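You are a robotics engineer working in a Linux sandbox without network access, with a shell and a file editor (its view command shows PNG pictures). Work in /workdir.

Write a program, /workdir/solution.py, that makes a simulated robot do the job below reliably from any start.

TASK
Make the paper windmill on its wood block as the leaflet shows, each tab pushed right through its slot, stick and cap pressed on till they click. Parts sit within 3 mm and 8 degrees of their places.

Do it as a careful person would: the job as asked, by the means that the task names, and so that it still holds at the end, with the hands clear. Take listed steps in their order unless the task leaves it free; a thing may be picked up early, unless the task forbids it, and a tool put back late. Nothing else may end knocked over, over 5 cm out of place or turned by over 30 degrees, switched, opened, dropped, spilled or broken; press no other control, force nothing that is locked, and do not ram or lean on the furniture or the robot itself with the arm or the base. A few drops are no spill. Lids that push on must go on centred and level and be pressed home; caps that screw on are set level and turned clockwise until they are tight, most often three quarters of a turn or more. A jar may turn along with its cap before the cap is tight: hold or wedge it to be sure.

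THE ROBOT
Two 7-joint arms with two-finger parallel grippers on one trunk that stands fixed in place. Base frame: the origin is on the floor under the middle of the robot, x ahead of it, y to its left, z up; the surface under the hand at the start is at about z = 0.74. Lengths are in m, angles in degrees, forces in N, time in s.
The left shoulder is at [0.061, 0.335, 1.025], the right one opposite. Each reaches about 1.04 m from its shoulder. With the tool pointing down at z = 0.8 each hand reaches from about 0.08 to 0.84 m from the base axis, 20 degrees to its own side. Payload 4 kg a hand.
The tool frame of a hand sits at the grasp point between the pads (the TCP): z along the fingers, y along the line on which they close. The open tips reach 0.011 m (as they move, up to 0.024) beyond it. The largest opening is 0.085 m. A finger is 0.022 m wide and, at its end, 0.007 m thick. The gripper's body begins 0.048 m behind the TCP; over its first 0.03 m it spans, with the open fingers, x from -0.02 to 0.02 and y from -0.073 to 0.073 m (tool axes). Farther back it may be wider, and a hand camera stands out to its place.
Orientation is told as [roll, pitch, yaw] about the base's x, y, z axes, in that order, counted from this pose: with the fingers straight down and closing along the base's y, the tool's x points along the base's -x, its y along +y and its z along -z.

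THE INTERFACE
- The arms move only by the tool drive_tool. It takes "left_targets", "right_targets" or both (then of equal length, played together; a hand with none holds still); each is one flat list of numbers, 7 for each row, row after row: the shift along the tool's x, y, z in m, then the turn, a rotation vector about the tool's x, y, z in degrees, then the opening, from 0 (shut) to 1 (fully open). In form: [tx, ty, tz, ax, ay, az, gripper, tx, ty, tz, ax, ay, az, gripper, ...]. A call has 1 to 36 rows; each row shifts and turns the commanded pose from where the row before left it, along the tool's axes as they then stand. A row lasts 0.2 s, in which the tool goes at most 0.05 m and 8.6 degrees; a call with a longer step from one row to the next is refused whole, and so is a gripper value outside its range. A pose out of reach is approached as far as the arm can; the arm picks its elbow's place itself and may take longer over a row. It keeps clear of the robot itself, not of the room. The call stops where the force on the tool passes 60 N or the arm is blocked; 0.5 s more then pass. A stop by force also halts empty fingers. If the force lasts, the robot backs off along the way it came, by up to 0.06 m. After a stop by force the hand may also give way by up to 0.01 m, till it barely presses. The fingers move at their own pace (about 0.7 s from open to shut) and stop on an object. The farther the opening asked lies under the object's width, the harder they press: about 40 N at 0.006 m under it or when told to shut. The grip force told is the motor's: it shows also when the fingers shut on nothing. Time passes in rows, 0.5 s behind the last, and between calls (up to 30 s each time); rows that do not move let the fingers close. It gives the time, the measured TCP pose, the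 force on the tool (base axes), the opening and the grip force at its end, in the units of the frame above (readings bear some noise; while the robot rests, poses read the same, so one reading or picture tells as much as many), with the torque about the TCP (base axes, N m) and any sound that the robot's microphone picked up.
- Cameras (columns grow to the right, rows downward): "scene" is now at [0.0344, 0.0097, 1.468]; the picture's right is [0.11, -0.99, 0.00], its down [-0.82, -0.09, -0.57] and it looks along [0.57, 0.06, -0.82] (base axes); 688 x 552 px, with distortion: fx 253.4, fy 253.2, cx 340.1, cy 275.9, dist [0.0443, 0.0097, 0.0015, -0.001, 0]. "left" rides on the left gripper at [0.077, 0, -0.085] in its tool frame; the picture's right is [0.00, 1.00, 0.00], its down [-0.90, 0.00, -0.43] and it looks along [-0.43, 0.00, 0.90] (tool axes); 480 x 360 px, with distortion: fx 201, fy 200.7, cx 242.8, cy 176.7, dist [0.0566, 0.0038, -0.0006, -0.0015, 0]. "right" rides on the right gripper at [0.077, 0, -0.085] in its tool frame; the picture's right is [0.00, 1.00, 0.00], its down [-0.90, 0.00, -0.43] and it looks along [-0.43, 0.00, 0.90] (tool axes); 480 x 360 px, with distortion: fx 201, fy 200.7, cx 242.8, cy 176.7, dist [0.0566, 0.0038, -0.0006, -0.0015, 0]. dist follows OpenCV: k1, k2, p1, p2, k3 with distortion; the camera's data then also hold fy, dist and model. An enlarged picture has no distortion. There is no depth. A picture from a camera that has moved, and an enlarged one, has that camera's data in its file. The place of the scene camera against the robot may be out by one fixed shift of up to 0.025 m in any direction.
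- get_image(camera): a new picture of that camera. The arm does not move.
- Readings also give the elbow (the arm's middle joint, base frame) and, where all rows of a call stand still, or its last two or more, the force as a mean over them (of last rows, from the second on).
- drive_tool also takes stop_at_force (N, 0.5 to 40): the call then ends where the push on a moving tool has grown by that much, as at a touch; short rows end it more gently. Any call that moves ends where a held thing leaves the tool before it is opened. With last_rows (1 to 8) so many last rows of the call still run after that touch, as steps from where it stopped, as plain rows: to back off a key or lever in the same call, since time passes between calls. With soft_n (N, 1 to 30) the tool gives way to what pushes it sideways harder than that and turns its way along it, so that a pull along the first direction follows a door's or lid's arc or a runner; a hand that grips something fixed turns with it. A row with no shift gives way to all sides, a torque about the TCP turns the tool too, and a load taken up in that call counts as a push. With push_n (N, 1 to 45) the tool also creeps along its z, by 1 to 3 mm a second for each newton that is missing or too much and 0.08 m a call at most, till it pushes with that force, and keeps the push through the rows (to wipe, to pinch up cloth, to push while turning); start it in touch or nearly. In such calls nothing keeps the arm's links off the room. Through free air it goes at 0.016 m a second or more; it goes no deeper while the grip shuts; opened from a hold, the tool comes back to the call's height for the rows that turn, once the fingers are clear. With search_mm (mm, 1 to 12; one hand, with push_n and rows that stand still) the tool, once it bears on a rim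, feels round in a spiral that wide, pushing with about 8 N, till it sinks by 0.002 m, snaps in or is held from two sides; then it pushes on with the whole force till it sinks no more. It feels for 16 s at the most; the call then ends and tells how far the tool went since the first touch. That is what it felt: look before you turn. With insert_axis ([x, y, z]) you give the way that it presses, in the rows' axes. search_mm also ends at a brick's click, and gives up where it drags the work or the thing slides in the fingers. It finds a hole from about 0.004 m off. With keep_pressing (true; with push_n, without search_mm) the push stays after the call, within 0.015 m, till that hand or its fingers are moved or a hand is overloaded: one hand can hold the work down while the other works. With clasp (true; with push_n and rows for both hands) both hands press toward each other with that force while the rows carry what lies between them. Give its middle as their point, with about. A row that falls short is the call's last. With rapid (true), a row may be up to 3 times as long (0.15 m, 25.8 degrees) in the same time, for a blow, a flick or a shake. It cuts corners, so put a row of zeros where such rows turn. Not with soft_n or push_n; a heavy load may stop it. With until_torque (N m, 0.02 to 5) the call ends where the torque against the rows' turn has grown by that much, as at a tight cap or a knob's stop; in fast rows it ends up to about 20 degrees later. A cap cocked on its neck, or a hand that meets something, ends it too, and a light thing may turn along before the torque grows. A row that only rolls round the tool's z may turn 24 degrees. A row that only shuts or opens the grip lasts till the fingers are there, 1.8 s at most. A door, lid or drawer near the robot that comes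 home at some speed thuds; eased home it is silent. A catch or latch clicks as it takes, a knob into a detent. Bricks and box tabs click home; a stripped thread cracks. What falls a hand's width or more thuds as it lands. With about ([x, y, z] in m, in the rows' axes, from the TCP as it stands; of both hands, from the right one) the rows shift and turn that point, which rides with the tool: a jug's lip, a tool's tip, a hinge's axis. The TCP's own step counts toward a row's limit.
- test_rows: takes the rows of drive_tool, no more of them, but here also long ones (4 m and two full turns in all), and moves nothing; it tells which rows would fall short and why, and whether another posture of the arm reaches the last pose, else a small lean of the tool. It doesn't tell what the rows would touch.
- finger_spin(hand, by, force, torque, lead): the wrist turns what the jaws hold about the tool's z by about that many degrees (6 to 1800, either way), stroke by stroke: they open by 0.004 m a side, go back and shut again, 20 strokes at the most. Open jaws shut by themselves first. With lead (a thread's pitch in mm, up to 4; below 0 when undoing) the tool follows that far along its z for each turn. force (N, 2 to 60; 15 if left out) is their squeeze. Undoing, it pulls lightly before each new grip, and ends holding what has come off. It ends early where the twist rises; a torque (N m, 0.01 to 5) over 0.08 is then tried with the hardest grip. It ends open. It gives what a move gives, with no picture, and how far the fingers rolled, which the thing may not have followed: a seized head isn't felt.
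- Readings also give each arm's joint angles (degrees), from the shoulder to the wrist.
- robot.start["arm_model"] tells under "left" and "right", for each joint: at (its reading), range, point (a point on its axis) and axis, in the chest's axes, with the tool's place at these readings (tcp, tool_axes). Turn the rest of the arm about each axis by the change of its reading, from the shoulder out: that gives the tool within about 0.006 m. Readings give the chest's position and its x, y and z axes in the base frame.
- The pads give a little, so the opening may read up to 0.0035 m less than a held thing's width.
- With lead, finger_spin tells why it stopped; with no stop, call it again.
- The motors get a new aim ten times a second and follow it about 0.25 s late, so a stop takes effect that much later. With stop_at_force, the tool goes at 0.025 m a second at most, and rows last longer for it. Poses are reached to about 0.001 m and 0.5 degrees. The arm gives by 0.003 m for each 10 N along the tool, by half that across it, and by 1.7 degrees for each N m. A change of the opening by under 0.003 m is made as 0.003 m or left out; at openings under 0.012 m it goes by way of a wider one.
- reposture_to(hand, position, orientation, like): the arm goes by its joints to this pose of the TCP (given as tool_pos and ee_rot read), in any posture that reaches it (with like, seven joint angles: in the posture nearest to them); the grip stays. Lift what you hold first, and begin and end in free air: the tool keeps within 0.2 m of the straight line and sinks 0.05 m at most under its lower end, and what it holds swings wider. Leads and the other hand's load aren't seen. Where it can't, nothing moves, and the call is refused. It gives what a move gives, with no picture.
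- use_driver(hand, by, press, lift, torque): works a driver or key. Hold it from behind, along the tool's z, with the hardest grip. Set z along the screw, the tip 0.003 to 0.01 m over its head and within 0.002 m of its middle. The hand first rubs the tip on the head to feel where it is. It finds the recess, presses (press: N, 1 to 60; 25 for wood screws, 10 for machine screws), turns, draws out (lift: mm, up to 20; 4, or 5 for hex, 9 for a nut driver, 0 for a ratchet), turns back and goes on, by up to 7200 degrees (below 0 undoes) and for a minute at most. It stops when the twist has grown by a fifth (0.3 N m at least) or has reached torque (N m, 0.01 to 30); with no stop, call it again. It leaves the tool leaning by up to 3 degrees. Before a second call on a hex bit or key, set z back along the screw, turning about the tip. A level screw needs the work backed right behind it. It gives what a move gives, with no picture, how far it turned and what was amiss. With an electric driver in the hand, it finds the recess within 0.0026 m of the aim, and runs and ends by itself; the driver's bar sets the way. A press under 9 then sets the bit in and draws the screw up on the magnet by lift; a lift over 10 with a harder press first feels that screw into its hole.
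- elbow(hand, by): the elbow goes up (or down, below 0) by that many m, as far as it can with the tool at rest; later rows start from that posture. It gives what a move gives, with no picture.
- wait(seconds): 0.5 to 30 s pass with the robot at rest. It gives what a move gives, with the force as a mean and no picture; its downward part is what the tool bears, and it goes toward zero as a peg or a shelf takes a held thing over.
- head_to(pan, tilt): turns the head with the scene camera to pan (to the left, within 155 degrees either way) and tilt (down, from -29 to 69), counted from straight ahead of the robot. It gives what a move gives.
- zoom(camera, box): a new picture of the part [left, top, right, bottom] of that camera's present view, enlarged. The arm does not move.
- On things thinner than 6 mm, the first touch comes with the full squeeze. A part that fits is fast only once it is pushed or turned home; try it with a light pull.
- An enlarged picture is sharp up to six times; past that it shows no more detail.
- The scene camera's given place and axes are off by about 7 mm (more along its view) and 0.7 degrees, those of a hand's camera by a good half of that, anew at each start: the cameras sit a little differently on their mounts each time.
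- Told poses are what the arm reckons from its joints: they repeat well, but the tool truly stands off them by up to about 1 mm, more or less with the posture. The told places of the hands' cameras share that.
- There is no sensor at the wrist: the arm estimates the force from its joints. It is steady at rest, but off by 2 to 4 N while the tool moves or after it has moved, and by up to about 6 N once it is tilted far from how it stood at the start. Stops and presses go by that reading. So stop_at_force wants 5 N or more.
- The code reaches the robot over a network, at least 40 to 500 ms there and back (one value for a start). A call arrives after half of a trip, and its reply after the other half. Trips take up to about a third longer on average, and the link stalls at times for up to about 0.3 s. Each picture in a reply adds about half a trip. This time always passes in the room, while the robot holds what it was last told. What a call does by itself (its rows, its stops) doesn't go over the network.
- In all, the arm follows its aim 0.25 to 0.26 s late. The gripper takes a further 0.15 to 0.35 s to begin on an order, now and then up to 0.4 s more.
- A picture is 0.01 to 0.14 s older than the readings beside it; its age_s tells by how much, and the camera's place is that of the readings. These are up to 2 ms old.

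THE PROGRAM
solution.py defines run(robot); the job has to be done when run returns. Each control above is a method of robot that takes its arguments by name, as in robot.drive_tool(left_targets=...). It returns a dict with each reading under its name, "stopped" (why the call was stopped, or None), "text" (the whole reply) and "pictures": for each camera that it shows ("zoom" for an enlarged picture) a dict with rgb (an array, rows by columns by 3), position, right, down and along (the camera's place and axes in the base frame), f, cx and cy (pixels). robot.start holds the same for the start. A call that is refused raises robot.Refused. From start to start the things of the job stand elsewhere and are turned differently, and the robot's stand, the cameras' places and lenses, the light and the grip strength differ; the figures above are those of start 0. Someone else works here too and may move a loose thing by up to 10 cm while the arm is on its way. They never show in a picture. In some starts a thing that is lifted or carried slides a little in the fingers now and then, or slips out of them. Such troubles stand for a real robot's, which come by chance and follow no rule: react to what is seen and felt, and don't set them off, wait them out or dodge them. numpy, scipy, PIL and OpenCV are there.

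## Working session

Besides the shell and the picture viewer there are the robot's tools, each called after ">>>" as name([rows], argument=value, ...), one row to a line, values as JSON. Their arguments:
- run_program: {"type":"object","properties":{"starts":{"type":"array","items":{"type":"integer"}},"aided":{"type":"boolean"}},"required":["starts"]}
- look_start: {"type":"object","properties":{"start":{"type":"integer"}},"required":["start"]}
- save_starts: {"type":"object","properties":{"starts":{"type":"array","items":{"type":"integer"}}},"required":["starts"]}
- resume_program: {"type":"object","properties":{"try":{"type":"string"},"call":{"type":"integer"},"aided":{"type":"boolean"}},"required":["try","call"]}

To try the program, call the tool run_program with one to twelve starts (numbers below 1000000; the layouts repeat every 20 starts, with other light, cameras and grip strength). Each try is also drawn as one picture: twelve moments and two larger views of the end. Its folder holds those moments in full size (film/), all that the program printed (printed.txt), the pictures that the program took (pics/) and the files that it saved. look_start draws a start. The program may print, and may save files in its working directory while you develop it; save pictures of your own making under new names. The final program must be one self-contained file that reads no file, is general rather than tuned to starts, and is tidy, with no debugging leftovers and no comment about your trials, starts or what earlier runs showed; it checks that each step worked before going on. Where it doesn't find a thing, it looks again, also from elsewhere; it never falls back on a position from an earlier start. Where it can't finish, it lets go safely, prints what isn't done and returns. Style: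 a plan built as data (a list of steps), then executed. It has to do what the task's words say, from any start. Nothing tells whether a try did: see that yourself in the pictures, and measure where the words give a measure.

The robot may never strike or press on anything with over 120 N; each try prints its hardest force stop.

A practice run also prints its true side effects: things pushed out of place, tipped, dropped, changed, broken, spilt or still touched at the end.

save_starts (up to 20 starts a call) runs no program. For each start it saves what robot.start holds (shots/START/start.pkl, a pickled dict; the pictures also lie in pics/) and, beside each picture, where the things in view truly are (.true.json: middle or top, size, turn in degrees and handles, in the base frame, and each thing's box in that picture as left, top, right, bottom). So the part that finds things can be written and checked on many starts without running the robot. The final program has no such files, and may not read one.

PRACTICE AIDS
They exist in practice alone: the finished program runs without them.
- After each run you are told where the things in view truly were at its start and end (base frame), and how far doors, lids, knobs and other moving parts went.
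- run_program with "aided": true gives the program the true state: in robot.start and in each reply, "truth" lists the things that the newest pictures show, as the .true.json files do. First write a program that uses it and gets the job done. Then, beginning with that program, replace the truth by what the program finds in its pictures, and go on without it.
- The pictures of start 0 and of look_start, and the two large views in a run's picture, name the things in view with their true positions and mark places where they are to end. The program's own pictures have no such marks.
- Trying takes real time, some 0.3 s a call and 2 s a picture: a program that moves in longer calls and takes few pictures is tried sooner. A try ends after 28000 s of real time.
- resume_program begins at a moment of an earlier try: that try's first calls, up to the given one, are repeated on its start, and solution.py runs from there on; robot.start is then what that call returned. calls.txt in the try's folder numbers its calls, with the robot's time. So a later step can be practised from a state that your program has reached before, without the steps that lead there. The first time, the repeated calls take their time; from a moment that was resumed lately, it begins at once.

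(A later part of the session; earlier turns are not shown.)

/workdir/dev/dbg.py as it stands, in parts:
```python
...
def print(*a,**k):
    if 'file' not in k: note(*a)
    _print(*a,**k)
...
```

```bash
cd /workdir && cat src/e_card.py src/f_fold.py src/z_plan.py dev/dbg.py dev/t1.py dev/x1.py dev/lib.py dev/show.py
```

```text
# ---------------------------------------------------------------- the card onto the pin

# The card is pinched at this point of its rim, on the strip that does not fold.
PINCH_AT, PINCH_DEPTH, PINCH_TILT = (113.6, -25.9), 16.0, 10.0


def under_rim(card, azimuth, tilt, depth, lift):
    """The open hand lying nearly level, its lower finger `depth` under the card's rim and raising it by `lift`."""
    rot = attitude(azimuth, 90 - tilt, 90)
    upward = rot[:, 1] * np.sign(rot[2, 1])
    rim = within(card, *PINCH_AT, lift - CARD_THICK) - heading(azimuth) * lift ** 2 / 330
    return Pose(rim + rot[:, 2] * depth + upward * 10, rot, 20.0)


def see_card(job, hand, view, guess, level=True):
    """The card's frame from one picture."""
    found = insist(find_hub(view, guess.origin, 25), "the card")
    guess = Frame(found.origin, turned(UP * wrap(facing(found) - facing(guess), 90)) @ guess.axes)
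    return fit_card([view], [guess], level=level)[0]


def take_card(job):
    """Slip a finger under the card's rim, raise the rim until the hand lies in the card's plane, and pinch it."""
    hand = job.right
    card = job.card = see_card(job, job.left, job.look_down(job.left, job.card.origin, attitude(PLACING_AZIMUTH, 25), 85, 240), job.card)
    note("card", card.origin - job.board.origin, facing(card))
    card = card._replace(origin=at_height(card.origin, job.board.origin[2]))
    job.left.travel(shifted(job.left.pose, vec(0, 100, 100)))
    azimuth = facing(card) - 33
    entry = under_rim(card, azimuth, 33, PINCH_DEPTH + 3, -1.5)
    hand.travel(shifted(entry, 36 * heading(azimuth) + UP * 15), job.clear_height + 20)
    hand.settle(shifted(entry, 36 * heading(azimuth)))
    hand.go(entry, step=8)
    hand.go(*(under_rim(card, azimuth, 33 + s * (PINCH_TILT - 33), PINCH_DEPTH + 3 - 3 * s, 25 * s) for s in (0.25, 0.5, 0.75, 1, 1)), step=3, turn=3)
    hand.take(0, CARD_THICK, "the card")
    note("pinch", hand.width, hand.reading("wrist_force"))
    axes = turned(heading(azimuth + 90) * -PINCH_TILT) @ card.axes
    return Frame(hand.pose.tip - hand.rot[:, 2] * (PINCH_DEPTH + 1) - axes @ vec(*PINCH_AT, -CARD_THICK / 2), axes)


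def thread_card(job):
    hand, top = job.right, job.pin + UP * PIN_LENGTH
    card, held = take_card(job), hand.pose
    goal = carrying(held, card, Frame(top + UP * 12, turned(UP * wrap(facing(job.board) - 55 - facing(card))) @ card.axes))
    hand.rise(30, 6)
    hand.go(*(pose._replace(tip=at_height(pose.tip, top[2] + 65)) for pose in (held, goal)), goal, step=25, turn=4)
    job.left.travel(job.left.viewpoint(job.pin + UP * 290, attitude(PLACING_AZIMUTH, LEAN), 60.0))
    for height in (5, 2):
        guess = carried(card, held, hand.pose)
        card, held = see_card(job, job.left, job.left.look(guess.origin, 85), guess, level=False), hand.pose
        note("card in hand", card.origin - guess.origin, rotvec_of(card.axes @ guess.axes.T), card.origin - top)
        hand.settle(shifted(held, top + UP * height - card.origin))
    over = shifted(held, top - card.origin)
    hand.go(shifted(over, -UP * 3), step=1)
    hand.go(shifted(over, -UP * 7), shifted(over, -UP * 7), step=1)
    guess = carried(card, held, hand.pose)
    card, held = see_card(job, job.left, job.left.look(guess.origin, 85), guess, level=False), hand.pose
    note("card on pin", card.origin - guess.origin, rotvec_of(card.axes @ guess.axes.T), card.origin - top, hand.reading("wrist_force"))
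    job.left.look(top, 12)
    if card.origin[2] > top[2] - 3.5:
        raise Failed("the card did not go on the pin")
    hand.go(shifted(hand.pose, -UP * 5), step=1.5)
    hand.release(14)
    hand.go(shifted(hand.pose, -flat(hand.rot[:, 2]) * 45), step=5)
    hand.rise(70)
    guess = level_frame(job.pin + UP * (BEAD.height + CARD_THICK), facing(card))
    job.card = see_card(job, job.left, job.left.look(guess.origin, 85), guess, level=False)
    note("card left", job.card.origin - guess.origin, rotvec_of(job.card.axes @ guess.axes.T))
    job.card = level_frame(guess.origin, facing(job.card))


# ---------------------------------------------------------------- turning the card on the pin

# Each vane is folded while its cut points this way.
STATION = -70.0


def clamp_pose(job):
    """The left fingers on the card either side of the pin, leaning away from the vane at the station."""
    rot = attitude(STATION + 180, 43, 0)
    return Pose(job.card.origin - 11 * rot[:, 0], rot, 8.0)


def stand_back(job):
    job.left.travel(shifted(clamp_pose(job), heading(STATION + 180) * 110 + UP * 90), job.clear_height)


def measure_card(job):
    """The right hand learns how its camera sits, and where the card lies when it is held down."""
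    stand_back(job)
    attitudes = [attitude(-85, 40, 180), attitude(-110, 25, 135), attitude(-100, 10, 45), attitude(-70, 30, 90)]
    hub = calibrate(job.right, job.card, attitudes, -np.inf)
    job.hub = hub._replace(origin=hub.origin - UP * 0.5)
    note("hub", job.hub.origin - job.card.origin, facing(job.hub) - facing(job.card), job.right.mount)


def see_hub(job, turned_by=0.0):
    """Measure the card with the right hand's camera, from the posture in which that hand folds."""
    hand, middle = job.right, job.hub.origin + 15 * heading(STATION)
    pose = hand.viewpoint(middle, attitude(STATION, 30, 90), 60.0)
    _, down, along = hand.eye(pose)[1].T
    hand.travel(shifted(pose, -220 * unit(along - 0.15 * down)), middle[2] + 70)
    view = hand.look(middle, 100)
    hub = insist(find_turn(view, level_frame(job.hub.origin, facing(job.hub) + turned_by)), "the card on the pin")
    if len(card_marks(view, hub, 4.5)) > 3:
        seen = fit_card([view], [hub])[0]
        note("seen", seen.origin - job.card.origin, facing(seen), facing(seen) - facing(hub), len(card_marks(view, seen, 2)))
        hub = seen._replace(origin=view.towards(seen.origin, hub.origin[2]))
    job.hub, job.card = hub, job.card._replace(axes=hub.axes)
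    return view


def turn_card(job, azimuth):
    """Push the card round with the shut fingers until its first vane points that way; returns the last picture."""
    hand, view = job.right, see_hub(job)
    for _ in range(7):
        by = np.clip(wrap(azimuth - facing(job.hub)), -100, 100)
        if abs(by) < 4:
            return view
        number = round(wrap(-110 - by / 2 - facing(job.hub)) / 90) % 4
        vane = quarter_turned(job.hub, number)
        u, v, normal = (112, -27.5, -45) if by > 0 else (105, -1, 90) if number in job.creased else (107, 32.5, 45)

        def pusher(angle, clear=0.0):
            frame = level_frame(vane.origin, facing(vane) + angle)
            tip = within(frame, *(vec(u, v) + (11 + clear) * polar(normal)), -5)
            return Pose(tip, attitude(facing(frame) + wrap(normal - 90, 180), 0, 90), 0.0)

        hand.travel(shifted(pusher(0, 8), UP * 12), job.hub.origin[2] + 60)
        hand.go(pusher(0, 8), step=8)
        slow = by - np.clip(by, -6, 6)
        hand.go(*(pusher(angle) for angle in np.linspace(0, slow, int(abs(slow) / 6) + 2)), step=8)
        hand.go(pusher(by), pusher(by, 8), step=2.5)
        hand.go(shifted(pusher(by, 8), UP * 65), step=25)
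        view = see_hub(job, by)
    raise Failed("the card did not turn as far as it should")


# ---------------------------------------------------------------- folding

# The ends of the pads are rounded, so they hold a fold as if they were this much farther apart.
PAD_ROUNDING = 1.7
# Angles of the vane, of its tip and of the hand, on the way to the slot and on into it.
TO_THE_SLOT = [(54, 152, 28), (60, 156, 24), (66, 155, 22)]
INTO_THE_SLOT = [(69, 153.5, 20), (72, 152.5, 18), (75, 152, 16), (78, 151.5, 15), (80, 152, 14)]


def jaws(vane, corner, gap, tilt, finger, v=15.0):
    """The hand astride a fold, with the end of one pad (finger -1 is the inner, 1 the outer) at corner = (u, z)."""
    u, z = corner - finger * gap / 2 * polar(-tilt)
    return Pose(within(vane, u, v, z), attitude(facing(vane), tilt, 90), gap)


def jaws_round(vane, vane_angle, tip_angle, tilt, width):
    """The hand that holds the vane and its tip at these angles: the inner pad's end on the tip, the outer pad on the vane."""
    along, off, closing = polar(vane_angle + tip_angle), polar(vane_angle + tip_angle - 90), polar(-tilt)
    span = width + PAD_ROUNDING
    if vane_angle <= 90 - tilt:
        reach = (span - CARD_THICK + CARD_THICK / 2 * off @ closing) / -(along @ closing)
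    else:
        outside = polar(vane_angle - 90)
        reach = (CARD_THICK / 2 * (1 - off @ outside) - span * closing @ outside) / (along @ outside)
    return jaws(vane, ridge_of(vane_angle) + reach * along + CARD_THICK / 2 * off + PAD_ROUNDING / 2 * closing, width, tilt, -1)


def crease(job, vane, still_flat):
    """Bend the tip up and then the vane, each from below with the outer finger."""
    hand, tip_hinge, hinge = job.right, vec(VANE_HINGE + VANE_LENGTH, 5), vec(VANE_HINGE, 0)

    def outer(corner, gap=60.0, v=25.0):
        return jaws(vane, np.array(corner), gap, 35, 1, v)

    if still_flat:
        hand.go(outer((140, 40), v=15), outer((137, -14), v=15), step=25)
        arc = [(122, -14), (121.5, -1.5), *(tip_hinge + 50 * polar(t) - 14 * polar(55) for t in (20, 35, 55)),
               *(tip_hinge + 36 * polar(t) for t in (75, 95, 115, 125))]
        hand.go(*(outer(corner, v=15) for corner in arc), step=7)
        hinges(job, "A")
        hand.go(*(outer(tip_hinge + 36 * polar(t), v=15) for t in (100, 75)), outer((92, 8), v=15), outer((78, -12), 40), step=10)
        hand.go(outer((69, -14), 40), step=6)
    else:
        hand.go(outer((87, 60)), outer((87, 50)), outer((82, 5)), step=10)
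    hand.go(outer((69, 0), 45), *(outer(hinge + 32 * polar(t) - 12 * polar(55)) for t in (30, 55)),
            *(outer(hinge + 21 * polar(t)) for t in (75, 95)), step=6)
    hinges(job, "B")
    hand.go(outer((65, 17)), outer((95, 25)), *(jaws(vane, vec(u, z), 60, 35, -1) for u, z in ((46, 94), (85, 85), (80, 55))), step=14)
    hinges(job, "C-")


def tuck(job, vane):
    """Roll the tip inwards between the jaws until its tab clicks into the slot."""
    hand, before = job.right, job.link.clicks
    hand.go(*(jaws(vane, vec(u, z), gap, 35, -1) for u, z, gap in ((72, 55, 45), (45, 55, 45), (33, 45, 45), (30, 35, 45), (35, 29, 35))),
            jaws_round(vane, 46, 135, 35, 24), *[jaws_round(vane, 50, 145, 33, 16)] * 3, step=6)
    hinges(job, "C")
    width = hand.width
    for shapes in (TO_THE_SLOT, *([shape] for shape in INTO_THE_SLOT)):
        poses = [jaws_round(vane, *shape, width)._replace(gap=hand.gap) for shape in shapes]
        hand.go(*poses, poses[-1], step=2.5)
        hinges(job, (shapes[-1], width))
        if job.link.clicks > before:
            break
    clear = opened(hand.pose, 34)
    hand.go(clear, clear, clear, shifted(clear, -50 * clear.rot[:, 2] + 8 * vane.axes[:, 0]), step=12)
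    if job.link.clicks == before:
        raise Failed("the tab did not click into its slot")


def seat(job, vane):
    """Push the ridge towards the hub with the shut fingertips, which drives the tab right through."""
    def tips(u, z):
        return jaws(vane, vec(u, z), 0, 45, 0, 22)

    job.right.go(tips(70, 62), *[tips(67, 36)] * 2, tips(61, 31.5), step=12)
    job.right.go(*[tips(49.5, 31.5)] * 3, step=2)
    hinges(job, "seat")
    job.right.go(tips(56, 38), tips(66, 67), step=8)


def fold_vane(job, number, leave_at):
    """Hold the card down with the left hand, fold a vane with the right, and turn the card on to see the tab."""
    job.now = number
    stand_back(job)
    turn_card(job, STATION - 90 * number)
    clamp = clamp_pose(job)
    above = shifted(clamp, UP * 25 + heading(STATION + 180) * 25)
    job.left.travel(above)
    job.left.settle(shifted(clamp, UP * 3))
    job.left.keep_pressing(22)
    note("clamp", job.left.pose.tip - clamp.tip, job.left.reading("wrist_force"))
    see_hub(job)
    vane, still_flat = quarter_turned(job.hub, number), number not in job.creased
    job.creased.add(number)
    crease(job, vane, still_flat)
    tuck(job, vane)
    seat(job, vane)
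    job.left.go(shifted(clamp, UP * 4), above, step=8)
    stand_back(job)
    if not tucked(turn_card(job, leave_at), quarter_turned(job.hub, number)):
        raise Failed("the tab has come out of its slot")


# ---------------------------------------------------------------- finishing

def see_wheel(job):
    """Look straight down on the folded wheel with the left hand's camera, the right hand being out of the way."""
    job.right.travel(PARKED, job.clear_height)
    view = job.look_down(job.left, job.card.origin, attitude(PLACING_AZIMUTH, LEAN), 100, 230)
    job.card = insist(find_turn(view, job.card), "the wheel")
    note("wheel", facing(job.card), [max(chequered(view, tip_plane(quarter_turned(job.card, n), *angles), (83, 120), (4, 56)) for angles in ((74, 152), (80, 149), (85, 146))).round(2) for n in range(4)])
    return view


def locate_pin_again(job):
    see_wheel(job)
    view = job.look_down(job.left, job.card.origin, attitude(PLACING_AZIMUTH, LEAN), 15, 185)
    job.pin = at_height(insist(find_pin_in_hub(view, job.card), "the pin"), job.pin[2])


def press_cap(job):
    press_home(job, job.pin + UP * (2 * BEAD.height + CARD_THICK + CAP.height), attitude(PLACING_AZIMUTH, LEAN), "the cap")


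def check_windmill(job):
    see_wheel(job)


# ---------------------------------------------------------------- the plan

Step = namedtuple("Step", "what action arguments")
TRIES = 4

PLAN = [
    Step("find the card and the board", find_work, ()),
    Step("set the stick on the handle's pegs", set_stick, ()),
    Step("press the stick on", press_stick, ()),
    Step("find the pin", locate_pin, ()),
    Step("put the first bead on the pin", thread_part, (BEAD, 0.0)),
    Step("put the card on the pin", thread_card, ()),
    Step("measure the card on the pin", measure_card, ()),
    *(Step(f"fold vane {number + 1} and push its tab through its slot", fold_vane, (number, leave_at))
      for number, leave_at in enumerate((STATION - 90, STATION - 180, STATION - 270, -45))),
    Step("find the pin in the wheel", locate_pin_again, ()),
    Step("put the second bead on the pin", thread_part, (BEAD, 13.0)),
    Step("put the cap on the pin", thread_part, (CAP, 25.0)),
    Step("press the cap on", press_cap, ()),
    Step("check the windmill", check_windmill, ()),
]


def let_go(job):
    """Put back what a hand still holds, and lift both hands off the work."""
    for hand in (job.right, job.left):
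        try:
            if hand.taken_at is not None and hand.width > hand.gap + 2:
                hand.travel(shifted(hand.taken_at, UP * 8), job.clear_height)
                hand.bear_down(shifted(hand.taken_at, UP * 1), 2)
            if hand.taken_at is not None:
                hand.release(hand.gap + 16)
            if job.board is not None and hand.pose.tip[2] < job.clear_height - 5:
                hand.rise(job.clear_height - hand.pose.tip[2], 20)
        except Failed as trouble:
            print(f"While letting go: {trouble}.")


def perform(job, step):
    for _ in range(TRIES):
        try:
            step.action(job, *step.arguments)
            return True
        except Failed as trouble:
            print(f"Trying to {step.what}: {trouble}.")
            let_go(job)
    return False


def run(robot):
    job = Job(robot)
    for index, step in enumerate(PLAN):
        if not perform(job, step):
            print("Not done: " + "; ".join(left.what for left in PLAN[index:]) + ".")
            return
    print("The windmill is finished.")

# ---- development hooks (not part of the final program)
import pickle, os, time
from PIL import Image
_count=[0]; TAG=['']
_call=Link.call
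def _logged(self, control, **a):
    r=_call(self, control, **a); _count[0]+=1
    for k,p in (r.get('pictures') or {}).items():
        side=a.get('camera','scene')
        tool=Rotation.from_euler("xyz", self.readings[side+'_ee_rot'], degrees=True).as_matrix() @ DOWNWARD if side!='scene' else np.eye(3)
        os.makedirs('v',exist_ok=True)
        pickle.dump(dict(pic=p,tool=tool,side=side,read={k:v for k,v in self.readings.items() if k!='pictures'}),open('v/%03d_%s.pkl'%(_count[0],TAG[0]),'wb'))
    if control in ('drive_tool','reposture_to','elbow','wait'):
        R=self.readings
        with open('log.txt','a') as f:
            for h in ('left','right'):
                if h+'_targets' in a or a.get('hand')==h: print(_count[0],TAG[0],R['t'],h[0],len(a.get(h+'_targets',[]))//7,np.round(1000*np.array(R[h+'_tool_pos']),1),R[h+'_ee_rot'],'w',R[h+'_grip_width'],'F',R[h+'_wrist_force'],'J',np.round(R[h+'_joint angles']).astype(int),'E',np.round(1000*np.array(R[h+'_elbow'])).astype(int),r.get('stopped') or '',*[l for l in r['text'].splitlines() if l.startswith('heard')],file=f)
    if r.get('stopped'): print('   call',_count[0],r['stopped'][:90])
    return r
Link.call=_logged
def truth(link,name,all=False):
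    o=[t for t in link.readings.get('truth',[]) if t['name']==name]
    return o if all else (o[0] if o else None)
def state(h):
    r=h.link.readings
    print('  ',h.side,'t',r['t'],'tip',h.pose.tip.round(1),'w',round(h.width,1),'F',h.reading('wrist_force'),'J',h.reading('joint angles').round().astype(int))
np.set_printoptions(linewidth=200,suppress=True,precision=2)
def note(*a):
    with open('notes.txt','a') as f: print('#%d'%_count[0],*[round(float(x),2) if isinstance(x,(float,np.floating)) else x for x in a],file=f)
_print=print
def print(*a,**k):
    if 'file' not in k: note(*a)
    _print(*a,**k)
_settle=Hand.settle
def _s(self,goal):
    n=_count[0]; _settle(self,goal)
    if not self.is_at(goal,1.3): note('settle',_count[0]-n,self.pose.tip-goal.tip,rotvec_of(self.rot@goal.rot.T))
Hand.settle=_s
import base64
def save_job(job,name):
    d={k:(tuple(v) if isinstance(v,Frame) else v) for k,v in job.__dict__.items() if k not in('link','left','right','loose')}
    d={k:('F',v) if isinstance(job.__dict__[k],Frame) else ('V',v) for k,v in d.items()}
    d['_h']={h.side:(h.mount,h.gap,h.joints.__dict__) for h in (job.left,job.right)}
    d['_pics']={k:{a:b for a,b in p.items() if a!='rgb'} for k,p in job.link.robot.start['pictures'].items()}
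    d['_start']={k:job.link.robot.start[k] for k in ('arm_model','chest position')}; d['_n']=_count[0]; d['_read']={k:v for k,v in job.link.readings.items() if k!='pictures'}
    pickle.dump(d,open('job_%s.pkl'%name,'wb')); note('== saved',name,'t',job.link.readings['t'])
def load_job(robot,blob):
    d=pickle.loads(base64.b64decode(blob)); robot.start.update({**d.pop('_read'),**robot.start,**d.pop('_start')}); robot.start['pictures']=d.pop('_pics'); _count[0]=d.pop('_n')
    job=Job(robot)
    for side,(m,g,j) in d.pop('_h').items(): h=getattr(job,side); h.mount,h.gap=m,g; h.joints.__dict__.update(j)
    for k,(t,v) in d.items(): setattr(job,k,Frame(*v) if t=='F' else v)
    return job
def hinges(job,tag):
    l=job.link.readings; d={t['name']:t for t in l.get('truth',[])}
    n=('first','second','third','fourth')[job.now]
    g=lambda k:d.get('windmill card %s %s'%(n,k),{}).get('now')
    c=d.get('windmill card',{})
    note(str(tag)[:14],g('vane'),g('tip'),'tilt',c.get('tilt'),'F',round(float(np.linalg.norm(l['right_wrist_force'])),1),'clicks',job.link.clicks)
import traceback
_perform=perform
def run(robot):
    job=load_job(robot,BLOB) if BLOB else Job(robot)
    for i in range(FIRST,min(LAST,len(PLAN)-1)+1):
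        TAG[0]='s%d'%i
        try: ok=perform(job,PLAN[i])
        except Exception: print(traceback.format_exc()[-700:]); return
        if not ok: print('NOT DONE',PLAN[i].what); return
        save_job(job,'s%d'%i)
def run(robot):
    job=load_job(robot,BLOB); job.now=0; h=job.right; h.gap=34.; TAG[0]='x'
    job.hub=level_frame(job.card.origin+vec(1.55,-0.76,0.25),-71.76)
    vane=job.hub; out=vane.axes[:,0]
    h.look(within(vane,30,10,10),50)
    home=jaws(vane,vec(50.5,31.5),0,45,0,22)
    h.go(shifted(home,18*out+UP*30),*[shifted(home,16*out+UP*4)]*2,shifted(home,14*out),step=12)
    for d in (10,8,6,4,2,0,-1.5,-3,-4.5):
        h.go(*[shifted(home,d*out)]*3,step=2); hinges(job,(d,relative(vane,h.pose.tip).round(1)))
        if d in (6,0): h.look(within(vane,40,15,25),35)
    h.go(shifted(home,6*out+UP*6),shifted(home,15*out+UP*35),step=8); hinges(job,'end')
    for i in range(3): job.link.call('wait',seconds=30); hinges(job,'wait')
import glob,pickle,sys,os
from PIL import Image, ImageDraw
for _f in sorted(glob.glob('/workdir/src/*.py')): exec(compile(open(_f).read(),_f,'exec'))
np.set_printoptions(linewidth=200,suppress=True,precision=2)
def files(run,tag=''): return sorted(glob.glob(f'/workdir/runs/{run}*/v/*{tag}.pkl'))
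def load(f,mount=np.zeros(6)):
    d=pickle.load(open(f,'rb')); v=View(d['pic'],d['tool'],mount); v.read=d['read']; v.name=os.path.basename(f)[:-4]; v.side=d['side']; return v
def sheet(ims,cols,scale=1,names=None,out='/tmp/m.png'):
    ims=[Image.fromarray(np.clip(i,0,255).astype(np.uint8)).convert('RGB') for i in ims]
    ims=[i.resize((int(i.width*scale),int(i.height*scale)),Image.LANCZOS) for i in ims]
    w=max(i.width for i in ims); h=max(i.height for i in ims); M=Image.new('RGB',(w*cols,h*((len(ims)+cols-1)//cols)))
    for k,i in enumerate(ims):
        if names: ImageDraw.Draw(i).text((3,3),names[k],fill=(0,255,0))
        M.paste(i,((k%cols)*w,(k//cols)*h))
    M.save(out)
def calib(run,tag='cal',z=776):
    vs=[load(f) for f in files(run,tag)]
    gs=[turned_nearest(find_hub(v,v.towards(v.origin+v.ray((240,180)),z),40),-45) for v in vs]
    return fit_card(vs,gs,True)
def gridded(P,step=10):
    im=np.clip(P.rgb,0,255).astype(np.uint8).copy(); n=P.middle
    for k in range(-40,41):
        x=int(round(n[0]+k*step/P.grain)); y=int(round(n[1]+k*step/P.grain))
        if 0<=x<im.shape[1]: im[::3,x]=(0,255,0); cv2.putText(im,str(k*step),(x+2,22),0,0.35,(0,255,255))
        if 0<=y<im.shape[0]: im[y,::3]=(0,255,0); cv2.putText(im,str(k*step),(2,y-2),0,0.35,(0,255,255))
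    return im
exec(open('/workdir/dev/lib.py').read())
# show.py run cols scale [tag|a-b ...]
fs=[]
for t in sys.argv[4:] or ['']:
    if t[0:1].isdigit():
        a,b=(t.split('-')*2)[:2]; fs+=[f for f in files(sys.argv[1]) if int(a)<=int(os.path.basename(f)[:3])<=int(b)]
    else: fs+=files(sys.argv[1],t)
vs=[load(f) for f in fs]; sheet([v.rgb for v in vs],int(sys.argv[2]),float(sys.argv[3]),[v.name for v in vs])
```

```bash
cd /workdir && ls runs | tail -20 && ls runs/028_start1 runs/028_start1/film && cat runs/028_start1/notes.txt | cut -c1-170 | head -120; ls *.png dev/*.png /tmp/*.png 2>/dev/null
```

```text
017_start5
018_start1
018_start13
019_start13
020_start1
020_start4
020_start5
021_start1
021_start4
021_start5
022_start5
023_start5
024_start5
025_start5
026_start5
027_start5
028_start1
028_start13
028_start4
028_start5
runs/028_start1:
calls.txt
film
film.png
job_s0.pkl
job_s1.pkl
job_s2.pkl
job_s3.pkl
job_s4.pkl
job_s5.pkl
job_s6.pkl
job_s7.pkl
log.txt
pics
printed.txt
solution.py
v

runs/028_start1/film:
00_0s.png
01_21s.png
02_42s.png
03_59s.png
04_80s.png
05_97s.png
06_122s.png
07_146s.png
08_177s.png
09_213s.png
10_249s.png
11_290s.png
/tmp/m.png
/tmp/m2.png
/tmp/m_scene0.png
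/tmp/m_scene1.pngcat: runs/028_start1/notes.txt: No such file or directory
```

View /workdir/start0/pics/000_scene.png

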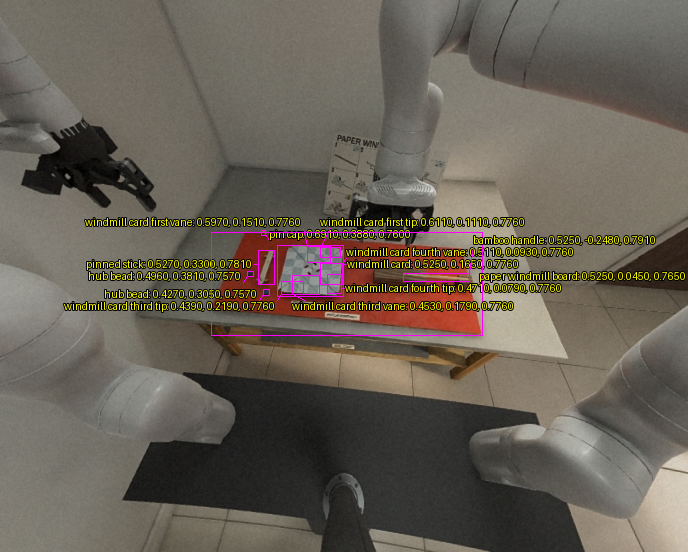

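```bash
cd /workdir && cat runs/028_start4/printed.txt | cut -c1-150 | sed -n 25,140p
```

```text
== saved s6 after call 92 t 156.7
  #94 seen [-1.08 -1.4   1.28] -53.29 0.0 16
  #101 seen [ 0.69 -0.13  1.16] -72.78 0.22 16
  #104 clamp [ 1.49 -2.07 -0.7 ] [-4.   5.4 22.3]
  #106 seen [ 1.96 -2.18 -0.1 ] -72.89 0.89 11
  #108 A 12.2 111.0 yaw -73.0 tilt 1 FR [0.7, 0.0, -0.9] FL [-4.0, 5.1, 21.5] clicks 1
  #111 B 90.7 54.3 yaw -73.0 tilt 2 FR [1.8, -0.4, -2.4] FL [-3.5, 4.0, 19.5] clicks 1
  #112 C- 43.0 54.3 yaw -73.0 tilt 1 FR [-0.3, 1.5, -1.5] FL [-3.8, 4.9, 21.2] clicks 1
  #113 C 54.0 139.3 yaw -73.0 tilt 1 FR [-0.3, 0.8, -1.4] FL [-3.8, 5.0, 21.4] clicks 1
  #114 ((66, 155, 22), 14.5) 67.5 152.6 yaw -73.0 tilt 1 FR [0.0, 0.0, -1.5] FL [-4.0, 5.1, 21.8] clicks 1
  #115 ((69, 153.5, 20), 14.5) 70.7 150.8 yaw -72.0 tilt 1 FR [-1.1, -1.0, -1.2] FL [-4.1, 5.5, 22.6] clicks 1
  #116 ((72, 152.5, 18), 14.5) 75.8 150.6 yaw -73.0 tilt 1 FR [0.2, -1.0, -1.3] FL [-3.4, 4.5, 21.2] clicks 2
  #119 seat 75.8 150.6 yaw -72.0 tilt 2 FR [0.0, -2.5, -0.7] FL [-4.0, 5.5, 21.9] clicks 2
  #124 seen [ 0.32 -1.53  1.11] -70.86 1.03 13
  #131 seen [-1.16 -0.73  1.15] -159.79 -0.79 12
== saved s7 after call 131 t 235.5
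  #132 seen [-1.22 -0.72  1.11] -159.77 0.02 12
  #135 clamp [ 1.7  -2.23 -0.57] [-3.4  4.4 22.2]
  #136 seen [ 0.64 -2.35 -0.66] -160.08 1.68 6
  #138 A 8.2 111.7 yaw -160.0 tilt 1 FR [1.7, 0.7, -1.4] FL [-3.3, 5.0, 23.0] clicks 2
  #141 B 89.6 55.0 yaw -160.0 tilt 2 FR [1.9, 0.0, -3.1] FL [-3.5, 4.7, 22.5] clicks 2
  #142 C- 43.0 55.0 yaw -160.0 tilt 1 FR [-0.1, 1.5, -1.2] FL [-3.2, 4.6, 23.3] clicks 2
  #143 C 54.3 137.7 yaw -160.0 tilt 0 FR [0.7, 1.5, -0.8] FL [-3.0, 4.3, 22.9] clicks 2
  #144 ((66, 155, 22), 14.9) 68.7 151.9 yaw -160.0 tilt 1 FR [-0.3, -0.6, -1.3] FL [-2.5, 3.0, 20.4] clicks 2
  #145 ((69, 153.5, 20), 14.9) 69.0 151.5 yaw -160.0 tilt 1 FR [-0.8, -1.5, -2.2] FL [-3.0, 4.4, 22.1] clicks 2
  #146 ((72, 152.5, 18), 14.9) 75.0 150.6 yaw -160.0 tilt 1 FR [-0.1, -2.4, -0.3] FL [-3.3, 4.8, 23.0] clicks 3
  #149 seat 75.0 150.6 yaw -160.0 tilt 1 FR [1.3, -0.9, 0.4] FL [-3.1, 4.4, 22.2] clicks 3
  #154 seen [-0.89 -1.31  1.19] -161.51 -1.93 9
  #161 seen [ 0.3  -0.32  1.31] 109.98 -0.02 9
== saved s8 after call 161 t 296.5
  #162 seen [ 0.26 -0.28  1.41] 110.01 -0.48 9
  #165 clamp [ 2.29 -1.9  -0.7 ] [-2.8  3.7 20.8]
  #166 seen [ 1.5  -1.96 -0.37] 109.59 1.58 6
  #168 A 9.2 112.5 yaw 110.0 tilt 1 FR [0.5, -0.2, -2.1] FL [-2.2, 4.3, 21.6] clicks 3
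  #171 B 92.2 55.7 yaw 110.0 tilt 1 FR [1.5, 0.1, -3.3] FL [-2.7, 4.5, 22.5] clicks 3
  #172 C- 43.6 55.7 yaw 110.0 tilt 1 FR [0.4, 1.6, -0.2] FL [-2.2, 4.2, 22.5] clicks 3
  #173 C 54.5 135.9 yaw 110.0 tilt 1 FR [-0.6, 0.8, -1.7] FL [-2.3, 4.3, 22.5] clicks 3
  #174 ((66, 155, 22), 15.8) 68.2 151.4 yaw 110.0 tilt 1 FR [0.4, -0.9, -1.2] FL [-2.0, 3.4, 20.4] clicks 3
  #175 ((69, 153.5, 20), 15.8) 69.9 150.9 yaw 110.0 tilt 1 FR [0.6, -1.1, -2.7] FL [-2.6, 4.5, 22.3] clicks 3
  #176 ((72, 152.5, 18), 15.8) 73.7 150.4 yaw 110.0 tilt 1 FR [1.9, -1.6, -1.7] FL [-2.6, 4.4, 22.8] clicks 3
  #177 ((75, 152, 16), 15.8) 76.4 149.6 yaw 110.0 tilt 1 FR [2.1, -0.7, -1.9] FL [-2.3, 4.2, 22.3] clicks 4
  #180 seat 76.4 149.6 yaw 110.0 tilt 1 FR [2.3, -1.3, 0.5] FL [-2.6, 4.1, 22.3] clicks 4
  #185 seen [-0.96 -1.15  1.07] 106.77 -0.81 6
  #192 seen [-0.28 -0.97  1.09] 19.44 -0.56 6
== saved s9 after call 192 t 358.4
  #193 seen [-0.15 -1.03  1.13] 19.42 -0.02 6
  #197 clamp [ 1.41 -1.76 -0.54] [-2.4  6.1 21.1]
  #198 seen [ 1.62 -2.63  0.4 ] 19.11 1.19 5
  #200 A 9.0 114.5 yaw 19.0 tilt 2 FR [1.0, 0.2, -1.9] FL [-2.2, 5.9, 20.9] clicks 4
  #203 B 90.9 56.3 yaw 20.0 tilt 3 FR [1.0, 0.1, -1.3] FL [-2.6, 5.4, 21.7] clicks 4
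  #204 C- 43.6 56.3 yaw 20.0 tilt 1 FR [0.7, 1.1, -0.1] FL [-2.4, 5.3, 22.2] clicks 4
  #205 C 52.7 136.7 yaw 20.0 tilt 1 FR [0.5, 0.1, 0.0] FL [-2.4, 5.1, 22.0] clicks 4
  #206 ((66, 155, 22), 15.5) 66.6 151.8 yaw 20.0 tilt 1 FR [1.2, -1.7, 0.2] FL [-2.5, 5.3, 22.2] clicks 4
  #207 ((69, 153.5, 20), 15.5) 68.7 151.1 yaw 20.0 tilt 2 FR [0.8, -0.6, -2.2] FL [-2.2, 4.1, 20.2] clicks 4
  #208 ((72, 152.5, 18), 15.5) 72.1 150.8 yaw 20.0 tilt 2 FR [-0.3, -0.7, -1.6] FL [-2.4, 5.5, 21.9] clicks 4
  #209 ((75, 152, 16), 15.5) 75.7 150.2 yaw 20.0 tilt 2 FR [-0.6, -0.8, -1.8] FL [-2.3, 4.3, 20.5] clicks 5
  #212 seat 78.0 150.2 yaw 20.0 tilt 2 FR [0.7, -0.1, -2.5] FL [-2.4, 4.3, 20.7] clicks 5
Trying to fold vane 4 and push its tab through its slot: the card did not turn as far as it should.
  #291 clamp [ 1.56 -1.41 -0.86] [-3.   4.8 22.5]
  #294 B 77.8 150.0 yaw -68.0 tilt 4 FR [0.8, -4.4, -0.8] FL [-3.5, 5.8, 22.5] clicks 5
  #295 C- 77.8 150.0 yaw -68.0 tilt 1 FR [1.3, 1.4, -0.6] FL [-2.5, 5.2, 22.5] clicks 5
  #296 C 77.8 149.9 yaw -68.0 tilt 1 FR [-0.2, 0.3, 0.2] FL [-2.0, 4.0, 21.9] clicks 5
  #297 ((66, 155, 22), 15.8) 77.7 149.9 yaw -68.0 tilt 1 FR [0.2, 0.6, -2.0] FL [-1.9, 4.0, 22.4] clicks 5
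  #298 ((69, 153.5, 20), 15.8) 77.7 149.9 yaw -68.0 tilt 1 FR [-0.5, -0.1, -1.8] FL [-1.5, 2.9, 19.6] clicks 5
  #299 ((72, 152.5, 18), 15.8) 77.7 149.9 yaw -68.0 tilt 1 FR [-0.1, 0.4, -2.0] FL [-1.8, 4.6, 22.3] clicks 5
  #300 ((75, 152, 16), 15.8) 77.7 149.9 yaw -68.0 tilt 1 FR [-0.6, -2.0, -1.3] FL [-2.3, 4.4, 22.0] clicks 5
  #301 ((78, 151.5, 15), 15.8) 77.7 149.9 yaw -68.0 tilt 1 FR [2.3, -2.7, -1.7] FL [-2.5, 4.6, 22.1] clicks 5
  #302 ((80, 152, 14), 15.8) 77.7 149.9 yaw -68.0 tilt 2 FR [1.2, -3.5, -1.1] FL [-2.5, 4.7, 22.1] clicks 5
Trying to fold vane 4 and push its tab through its slot: the tab did not click into its slot.
  #308 seen [ 0.33 -1.85  0.89] 23.88 -1.62 4
  #311 clamp [ 1.   -0.67 -1.01] [-3.4  5.7 21.3]
  #315 B 77.6 149.8 yaw -67.0 tilt 5 FR [3.5, -4.0, -0.1] FL [-4.3, 7.4, 22.2] clicks 5
  #316 C- 77.6 149.8 yaw -67.0 tilt 2 FR [0.8, 0.7, -1.1] FL [-3.4, 5.5, 20.9] clicks 5
  #317 C 77.5 149.7 yaw -67.0 tilt 1 FR [-1.5, 2.2, 0.0] FL [-2.8, 5.2, 20.9] clicks 5
  #318 ((66, 155, 22), 15.8) 77.5 149.7 yaw -67.0 tilt 1 FR [-0.7, 0.1, -0.8] FL [-3.1, 4.5, 19.8] clicks 5
  #319 ((69, 153.5, 20), 15.8) 77.5 149.7 yaw -67.0 tilt 2 FR [1.1, -0.7, -2.4] FL [-3.4, 5.1, 20.2] clicks 5
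  #320 ((72, 152.5, 18), 15.8) 77.5 149.7 yaw -67.0 tilt 2 FR [1.2, -1.1, -1.5] FL [-4.3, 6.6, 23.1] clicks 5
  #321 ((75, 152, 16), 15.8) 77.5 149.7 yaw -67.0 tilt 2 FR [1.6, -3.3, -0.4] FL [-3.8, 6.3, 21.4] clicks 5
  #322 ((78, 151.5, 15), 15.8) 77.5 149.7 yaw -67.0 tilt 3 FR [2.9, -4.4, -0.7] FL [-4.5, 6.6, 21.7] clicks 5
  #323 ((80, 152, 14), 15.8) 77.5 149.7 yaw -66.0 tilt 2 FR [3.6, -7.1, 1.2] FL [-4.6, 6.7, 21.8] clicks 5
Trying to fold vane 4 and push its tab through its slot: the tab did not click into its slot.
  #329 seen [ 1.2  -2.38  1.19] 23.69 -0.68 4
  #332 clamp [ 1.76 -0.22 -0.79] [-3.9  8.9 22.7]
  #335 B 77.4 149.6 yaw -65.0 tilt 5 FR [2.4, -3.8, 0.2] FL [-4.7, 9.3, 22.3] clicks 5
  #336 C- 77.4 149.6 yaw -65.0 tilt 2 FR [1.1, 1.1, -1.0] FL [-3.6, 7.9, 21.5] clicks 5
  #337 C 77.3 149.5 yaw -65.0 tilt 1 FR [-0.3, 3.3, 0.5] FL [-3.1, 7.0, 20.2] clicks 5
  #338 ((66, 155, 22), 15.8) 77.3 149.5 yaw -65.0 tilt 1 FR [0.1, 0.9, -0.8] FL [-3.4, 7.8, 21.8] clicks 5
  #339 ((69, 153.5, 20), 15.8) 77.3 149.5 yaw -65.0 tilt 2 FR [0.9, 1.0, -0.9] FL [-3.0, 7.4, 21.1] clicks 5
  #340 ((72, 152.5, 18), 15.8) 77.3 149.5 yaw -65.0 tilt 2 FR [1.5, -1.4, -0.9] FL [-3.3, 7.9, 21.5] clicks 5
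  #341 ((75, 152, 16), 15.8) 77.3 149.5 yaw -65.0 tilt 2 FR [2.1, -3.7, -2.4] FL [-3.6, 8.3, 22.1] clicks 5
  #342 ((78, 151.5, 15), 15.8) 77.3 149.5 yaw -65.0 tilt 2 FR [2.6, -4.2, -1.0] FL [-4.1, 8.2, 21.7] clicks 5
  #343 ((80, 152, 14), 15.8) 77.3 149.5 yaw -65.0 tilt 2 FR [1.4, -5.0, 0.7] FL [-3.9, 7.0, 20.0] clicks 5
Trying to fold vane 4 and push its tab through its slot: the tab did not click into its slot.
NOT DONE fold vane 4 and push its tab through its slot
```

View /workdir/runs/028_start4/film.png

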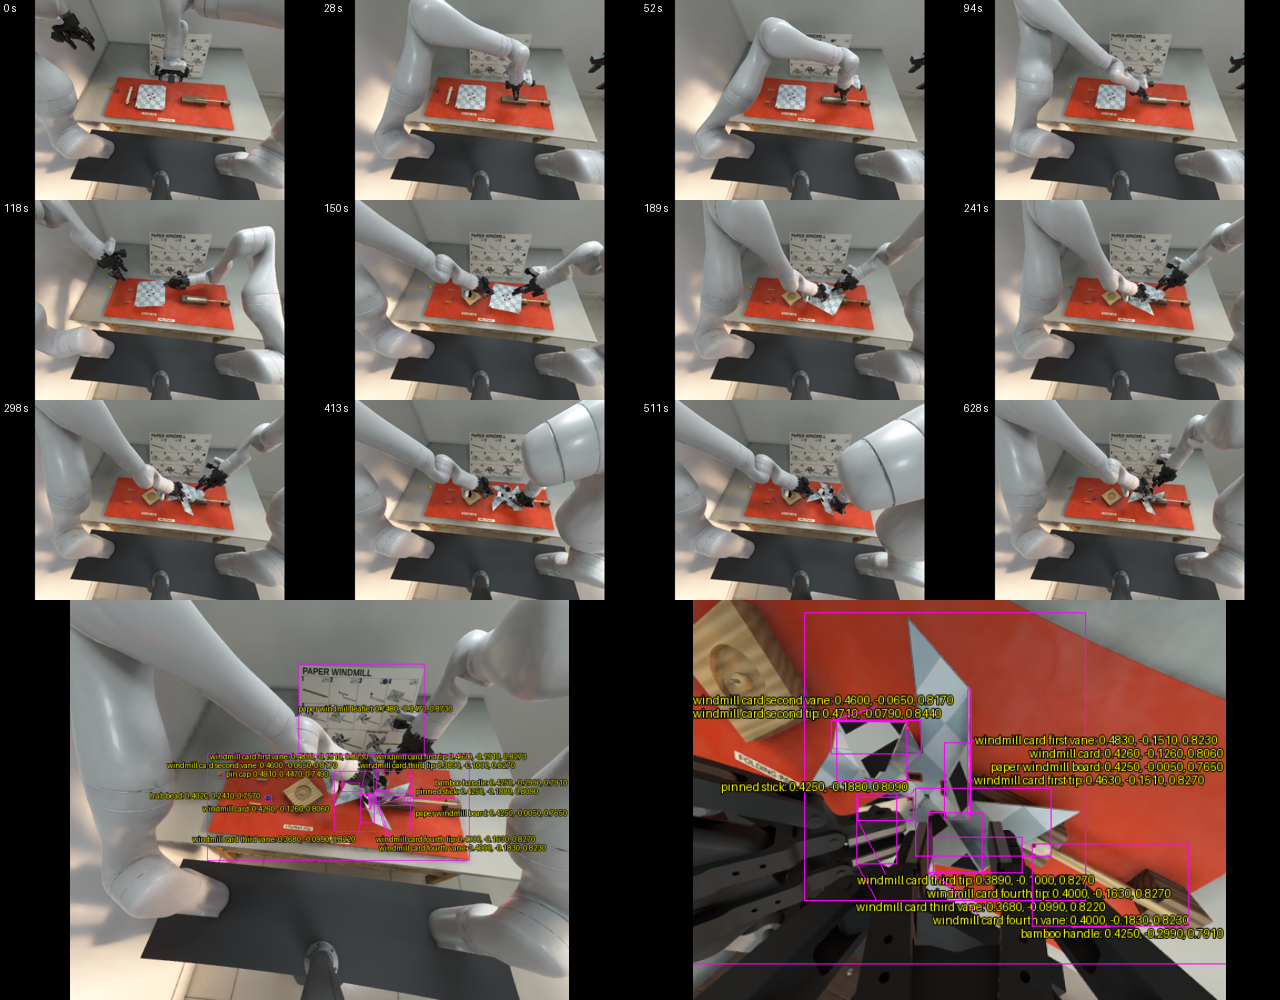

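```bash
cd /workdir && ls runs | head -20; ls runs/001*/pics runs/002*/pics runs/001* 2>/dev/null | head -60
```

```text
002_start1
003_start4
004_start4
005_start13
006_start1
007_start1
008_start1
009_start13
010_start13
011_start13
012_start13
013_start13
014_start13
015_start13
016_start16
016_start4
016_start5
017_start16
017_start4
017_start5
runs/002_start1/pics:
000_left.json
000_left.png
000_right.json
000_right.png
000_scene.json
000_scene.png
```

```bash
cd /workdir && ls runs/002_start1 runs/003_start4 runs/004_start4 runs/005_start13; find . -iname '*leaf*' | head
```

```text
runs/002_start1:
pics

runs/003_start4:
c0.pkl
c0.png
c0z.pkl
c0z.png
calls.txt
film
film.png
h0.pkl
h0.png
h0z.pkl
h0z.png
h1.pkl
h1.png
leaf.pkl
leaf.png
pics
printed.txt
s0.pkl
s0.png
solution.py
st0.pkl
st0.png

runs/004_start4:
calls.txt
cs0.pkl
cs0.png
cs1.pkl
cs1.png
film
film.png
hs0.pkl
hs0.png
hs1.pkl
hs1.png
ht0.pkl
ht0.png
ht1.pkl
ht1.png
p00.pkl
p00.png
p01.pkl
p01.png
p02.pkl
p02.png
p03.pkl
p03.png
p04.pkl
p04.png
p05.pkl
p05.png
p06.pkl
p06.png
p07.pkl
p07.png
p08.pkl
p08.png
p09.pkl
p09.png
p10.pkl
p10.png
pics
printed.txt
q0.pkl
q0.png
q1.pkl
q1.png
solution.py
ss0.pkl
ss0.png
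ss1.pkl
ss1.png

runs/005_start13:
calls.txt
film
film.png
pics
printed.txt
s0.pkl
s0.png
s1.pkl
s1.png
s2.pkl
s2.png
s3.pkl
s3.png
s4.pkl
s4.png
s5.pkl
s5.png
solution.py
t0.pkl
t0.png
t10.pkl
t10.png
t11.pkl
t11.png
t12.pkl
t12.png
t13.pkl
t13.png
t2.pkl
t2.png
t3.pkl
t3.png
t4.pkl
t4.png
t5.pkl
t5.png
t6.pkl
t6.png
./runs/003_start4/leaf.png
./runs/003_start4/leaf.pkl
```

```bash
cd /workdir && python3 -c "
from PIL import Image
im=Image.open('runs/003_start4/leaf.png'); print(im.size); im.resize((im.width*2,im.height*2),Image.LANCZOS).save('/tmp/m.png')"
```

```text
(688, 548)
```

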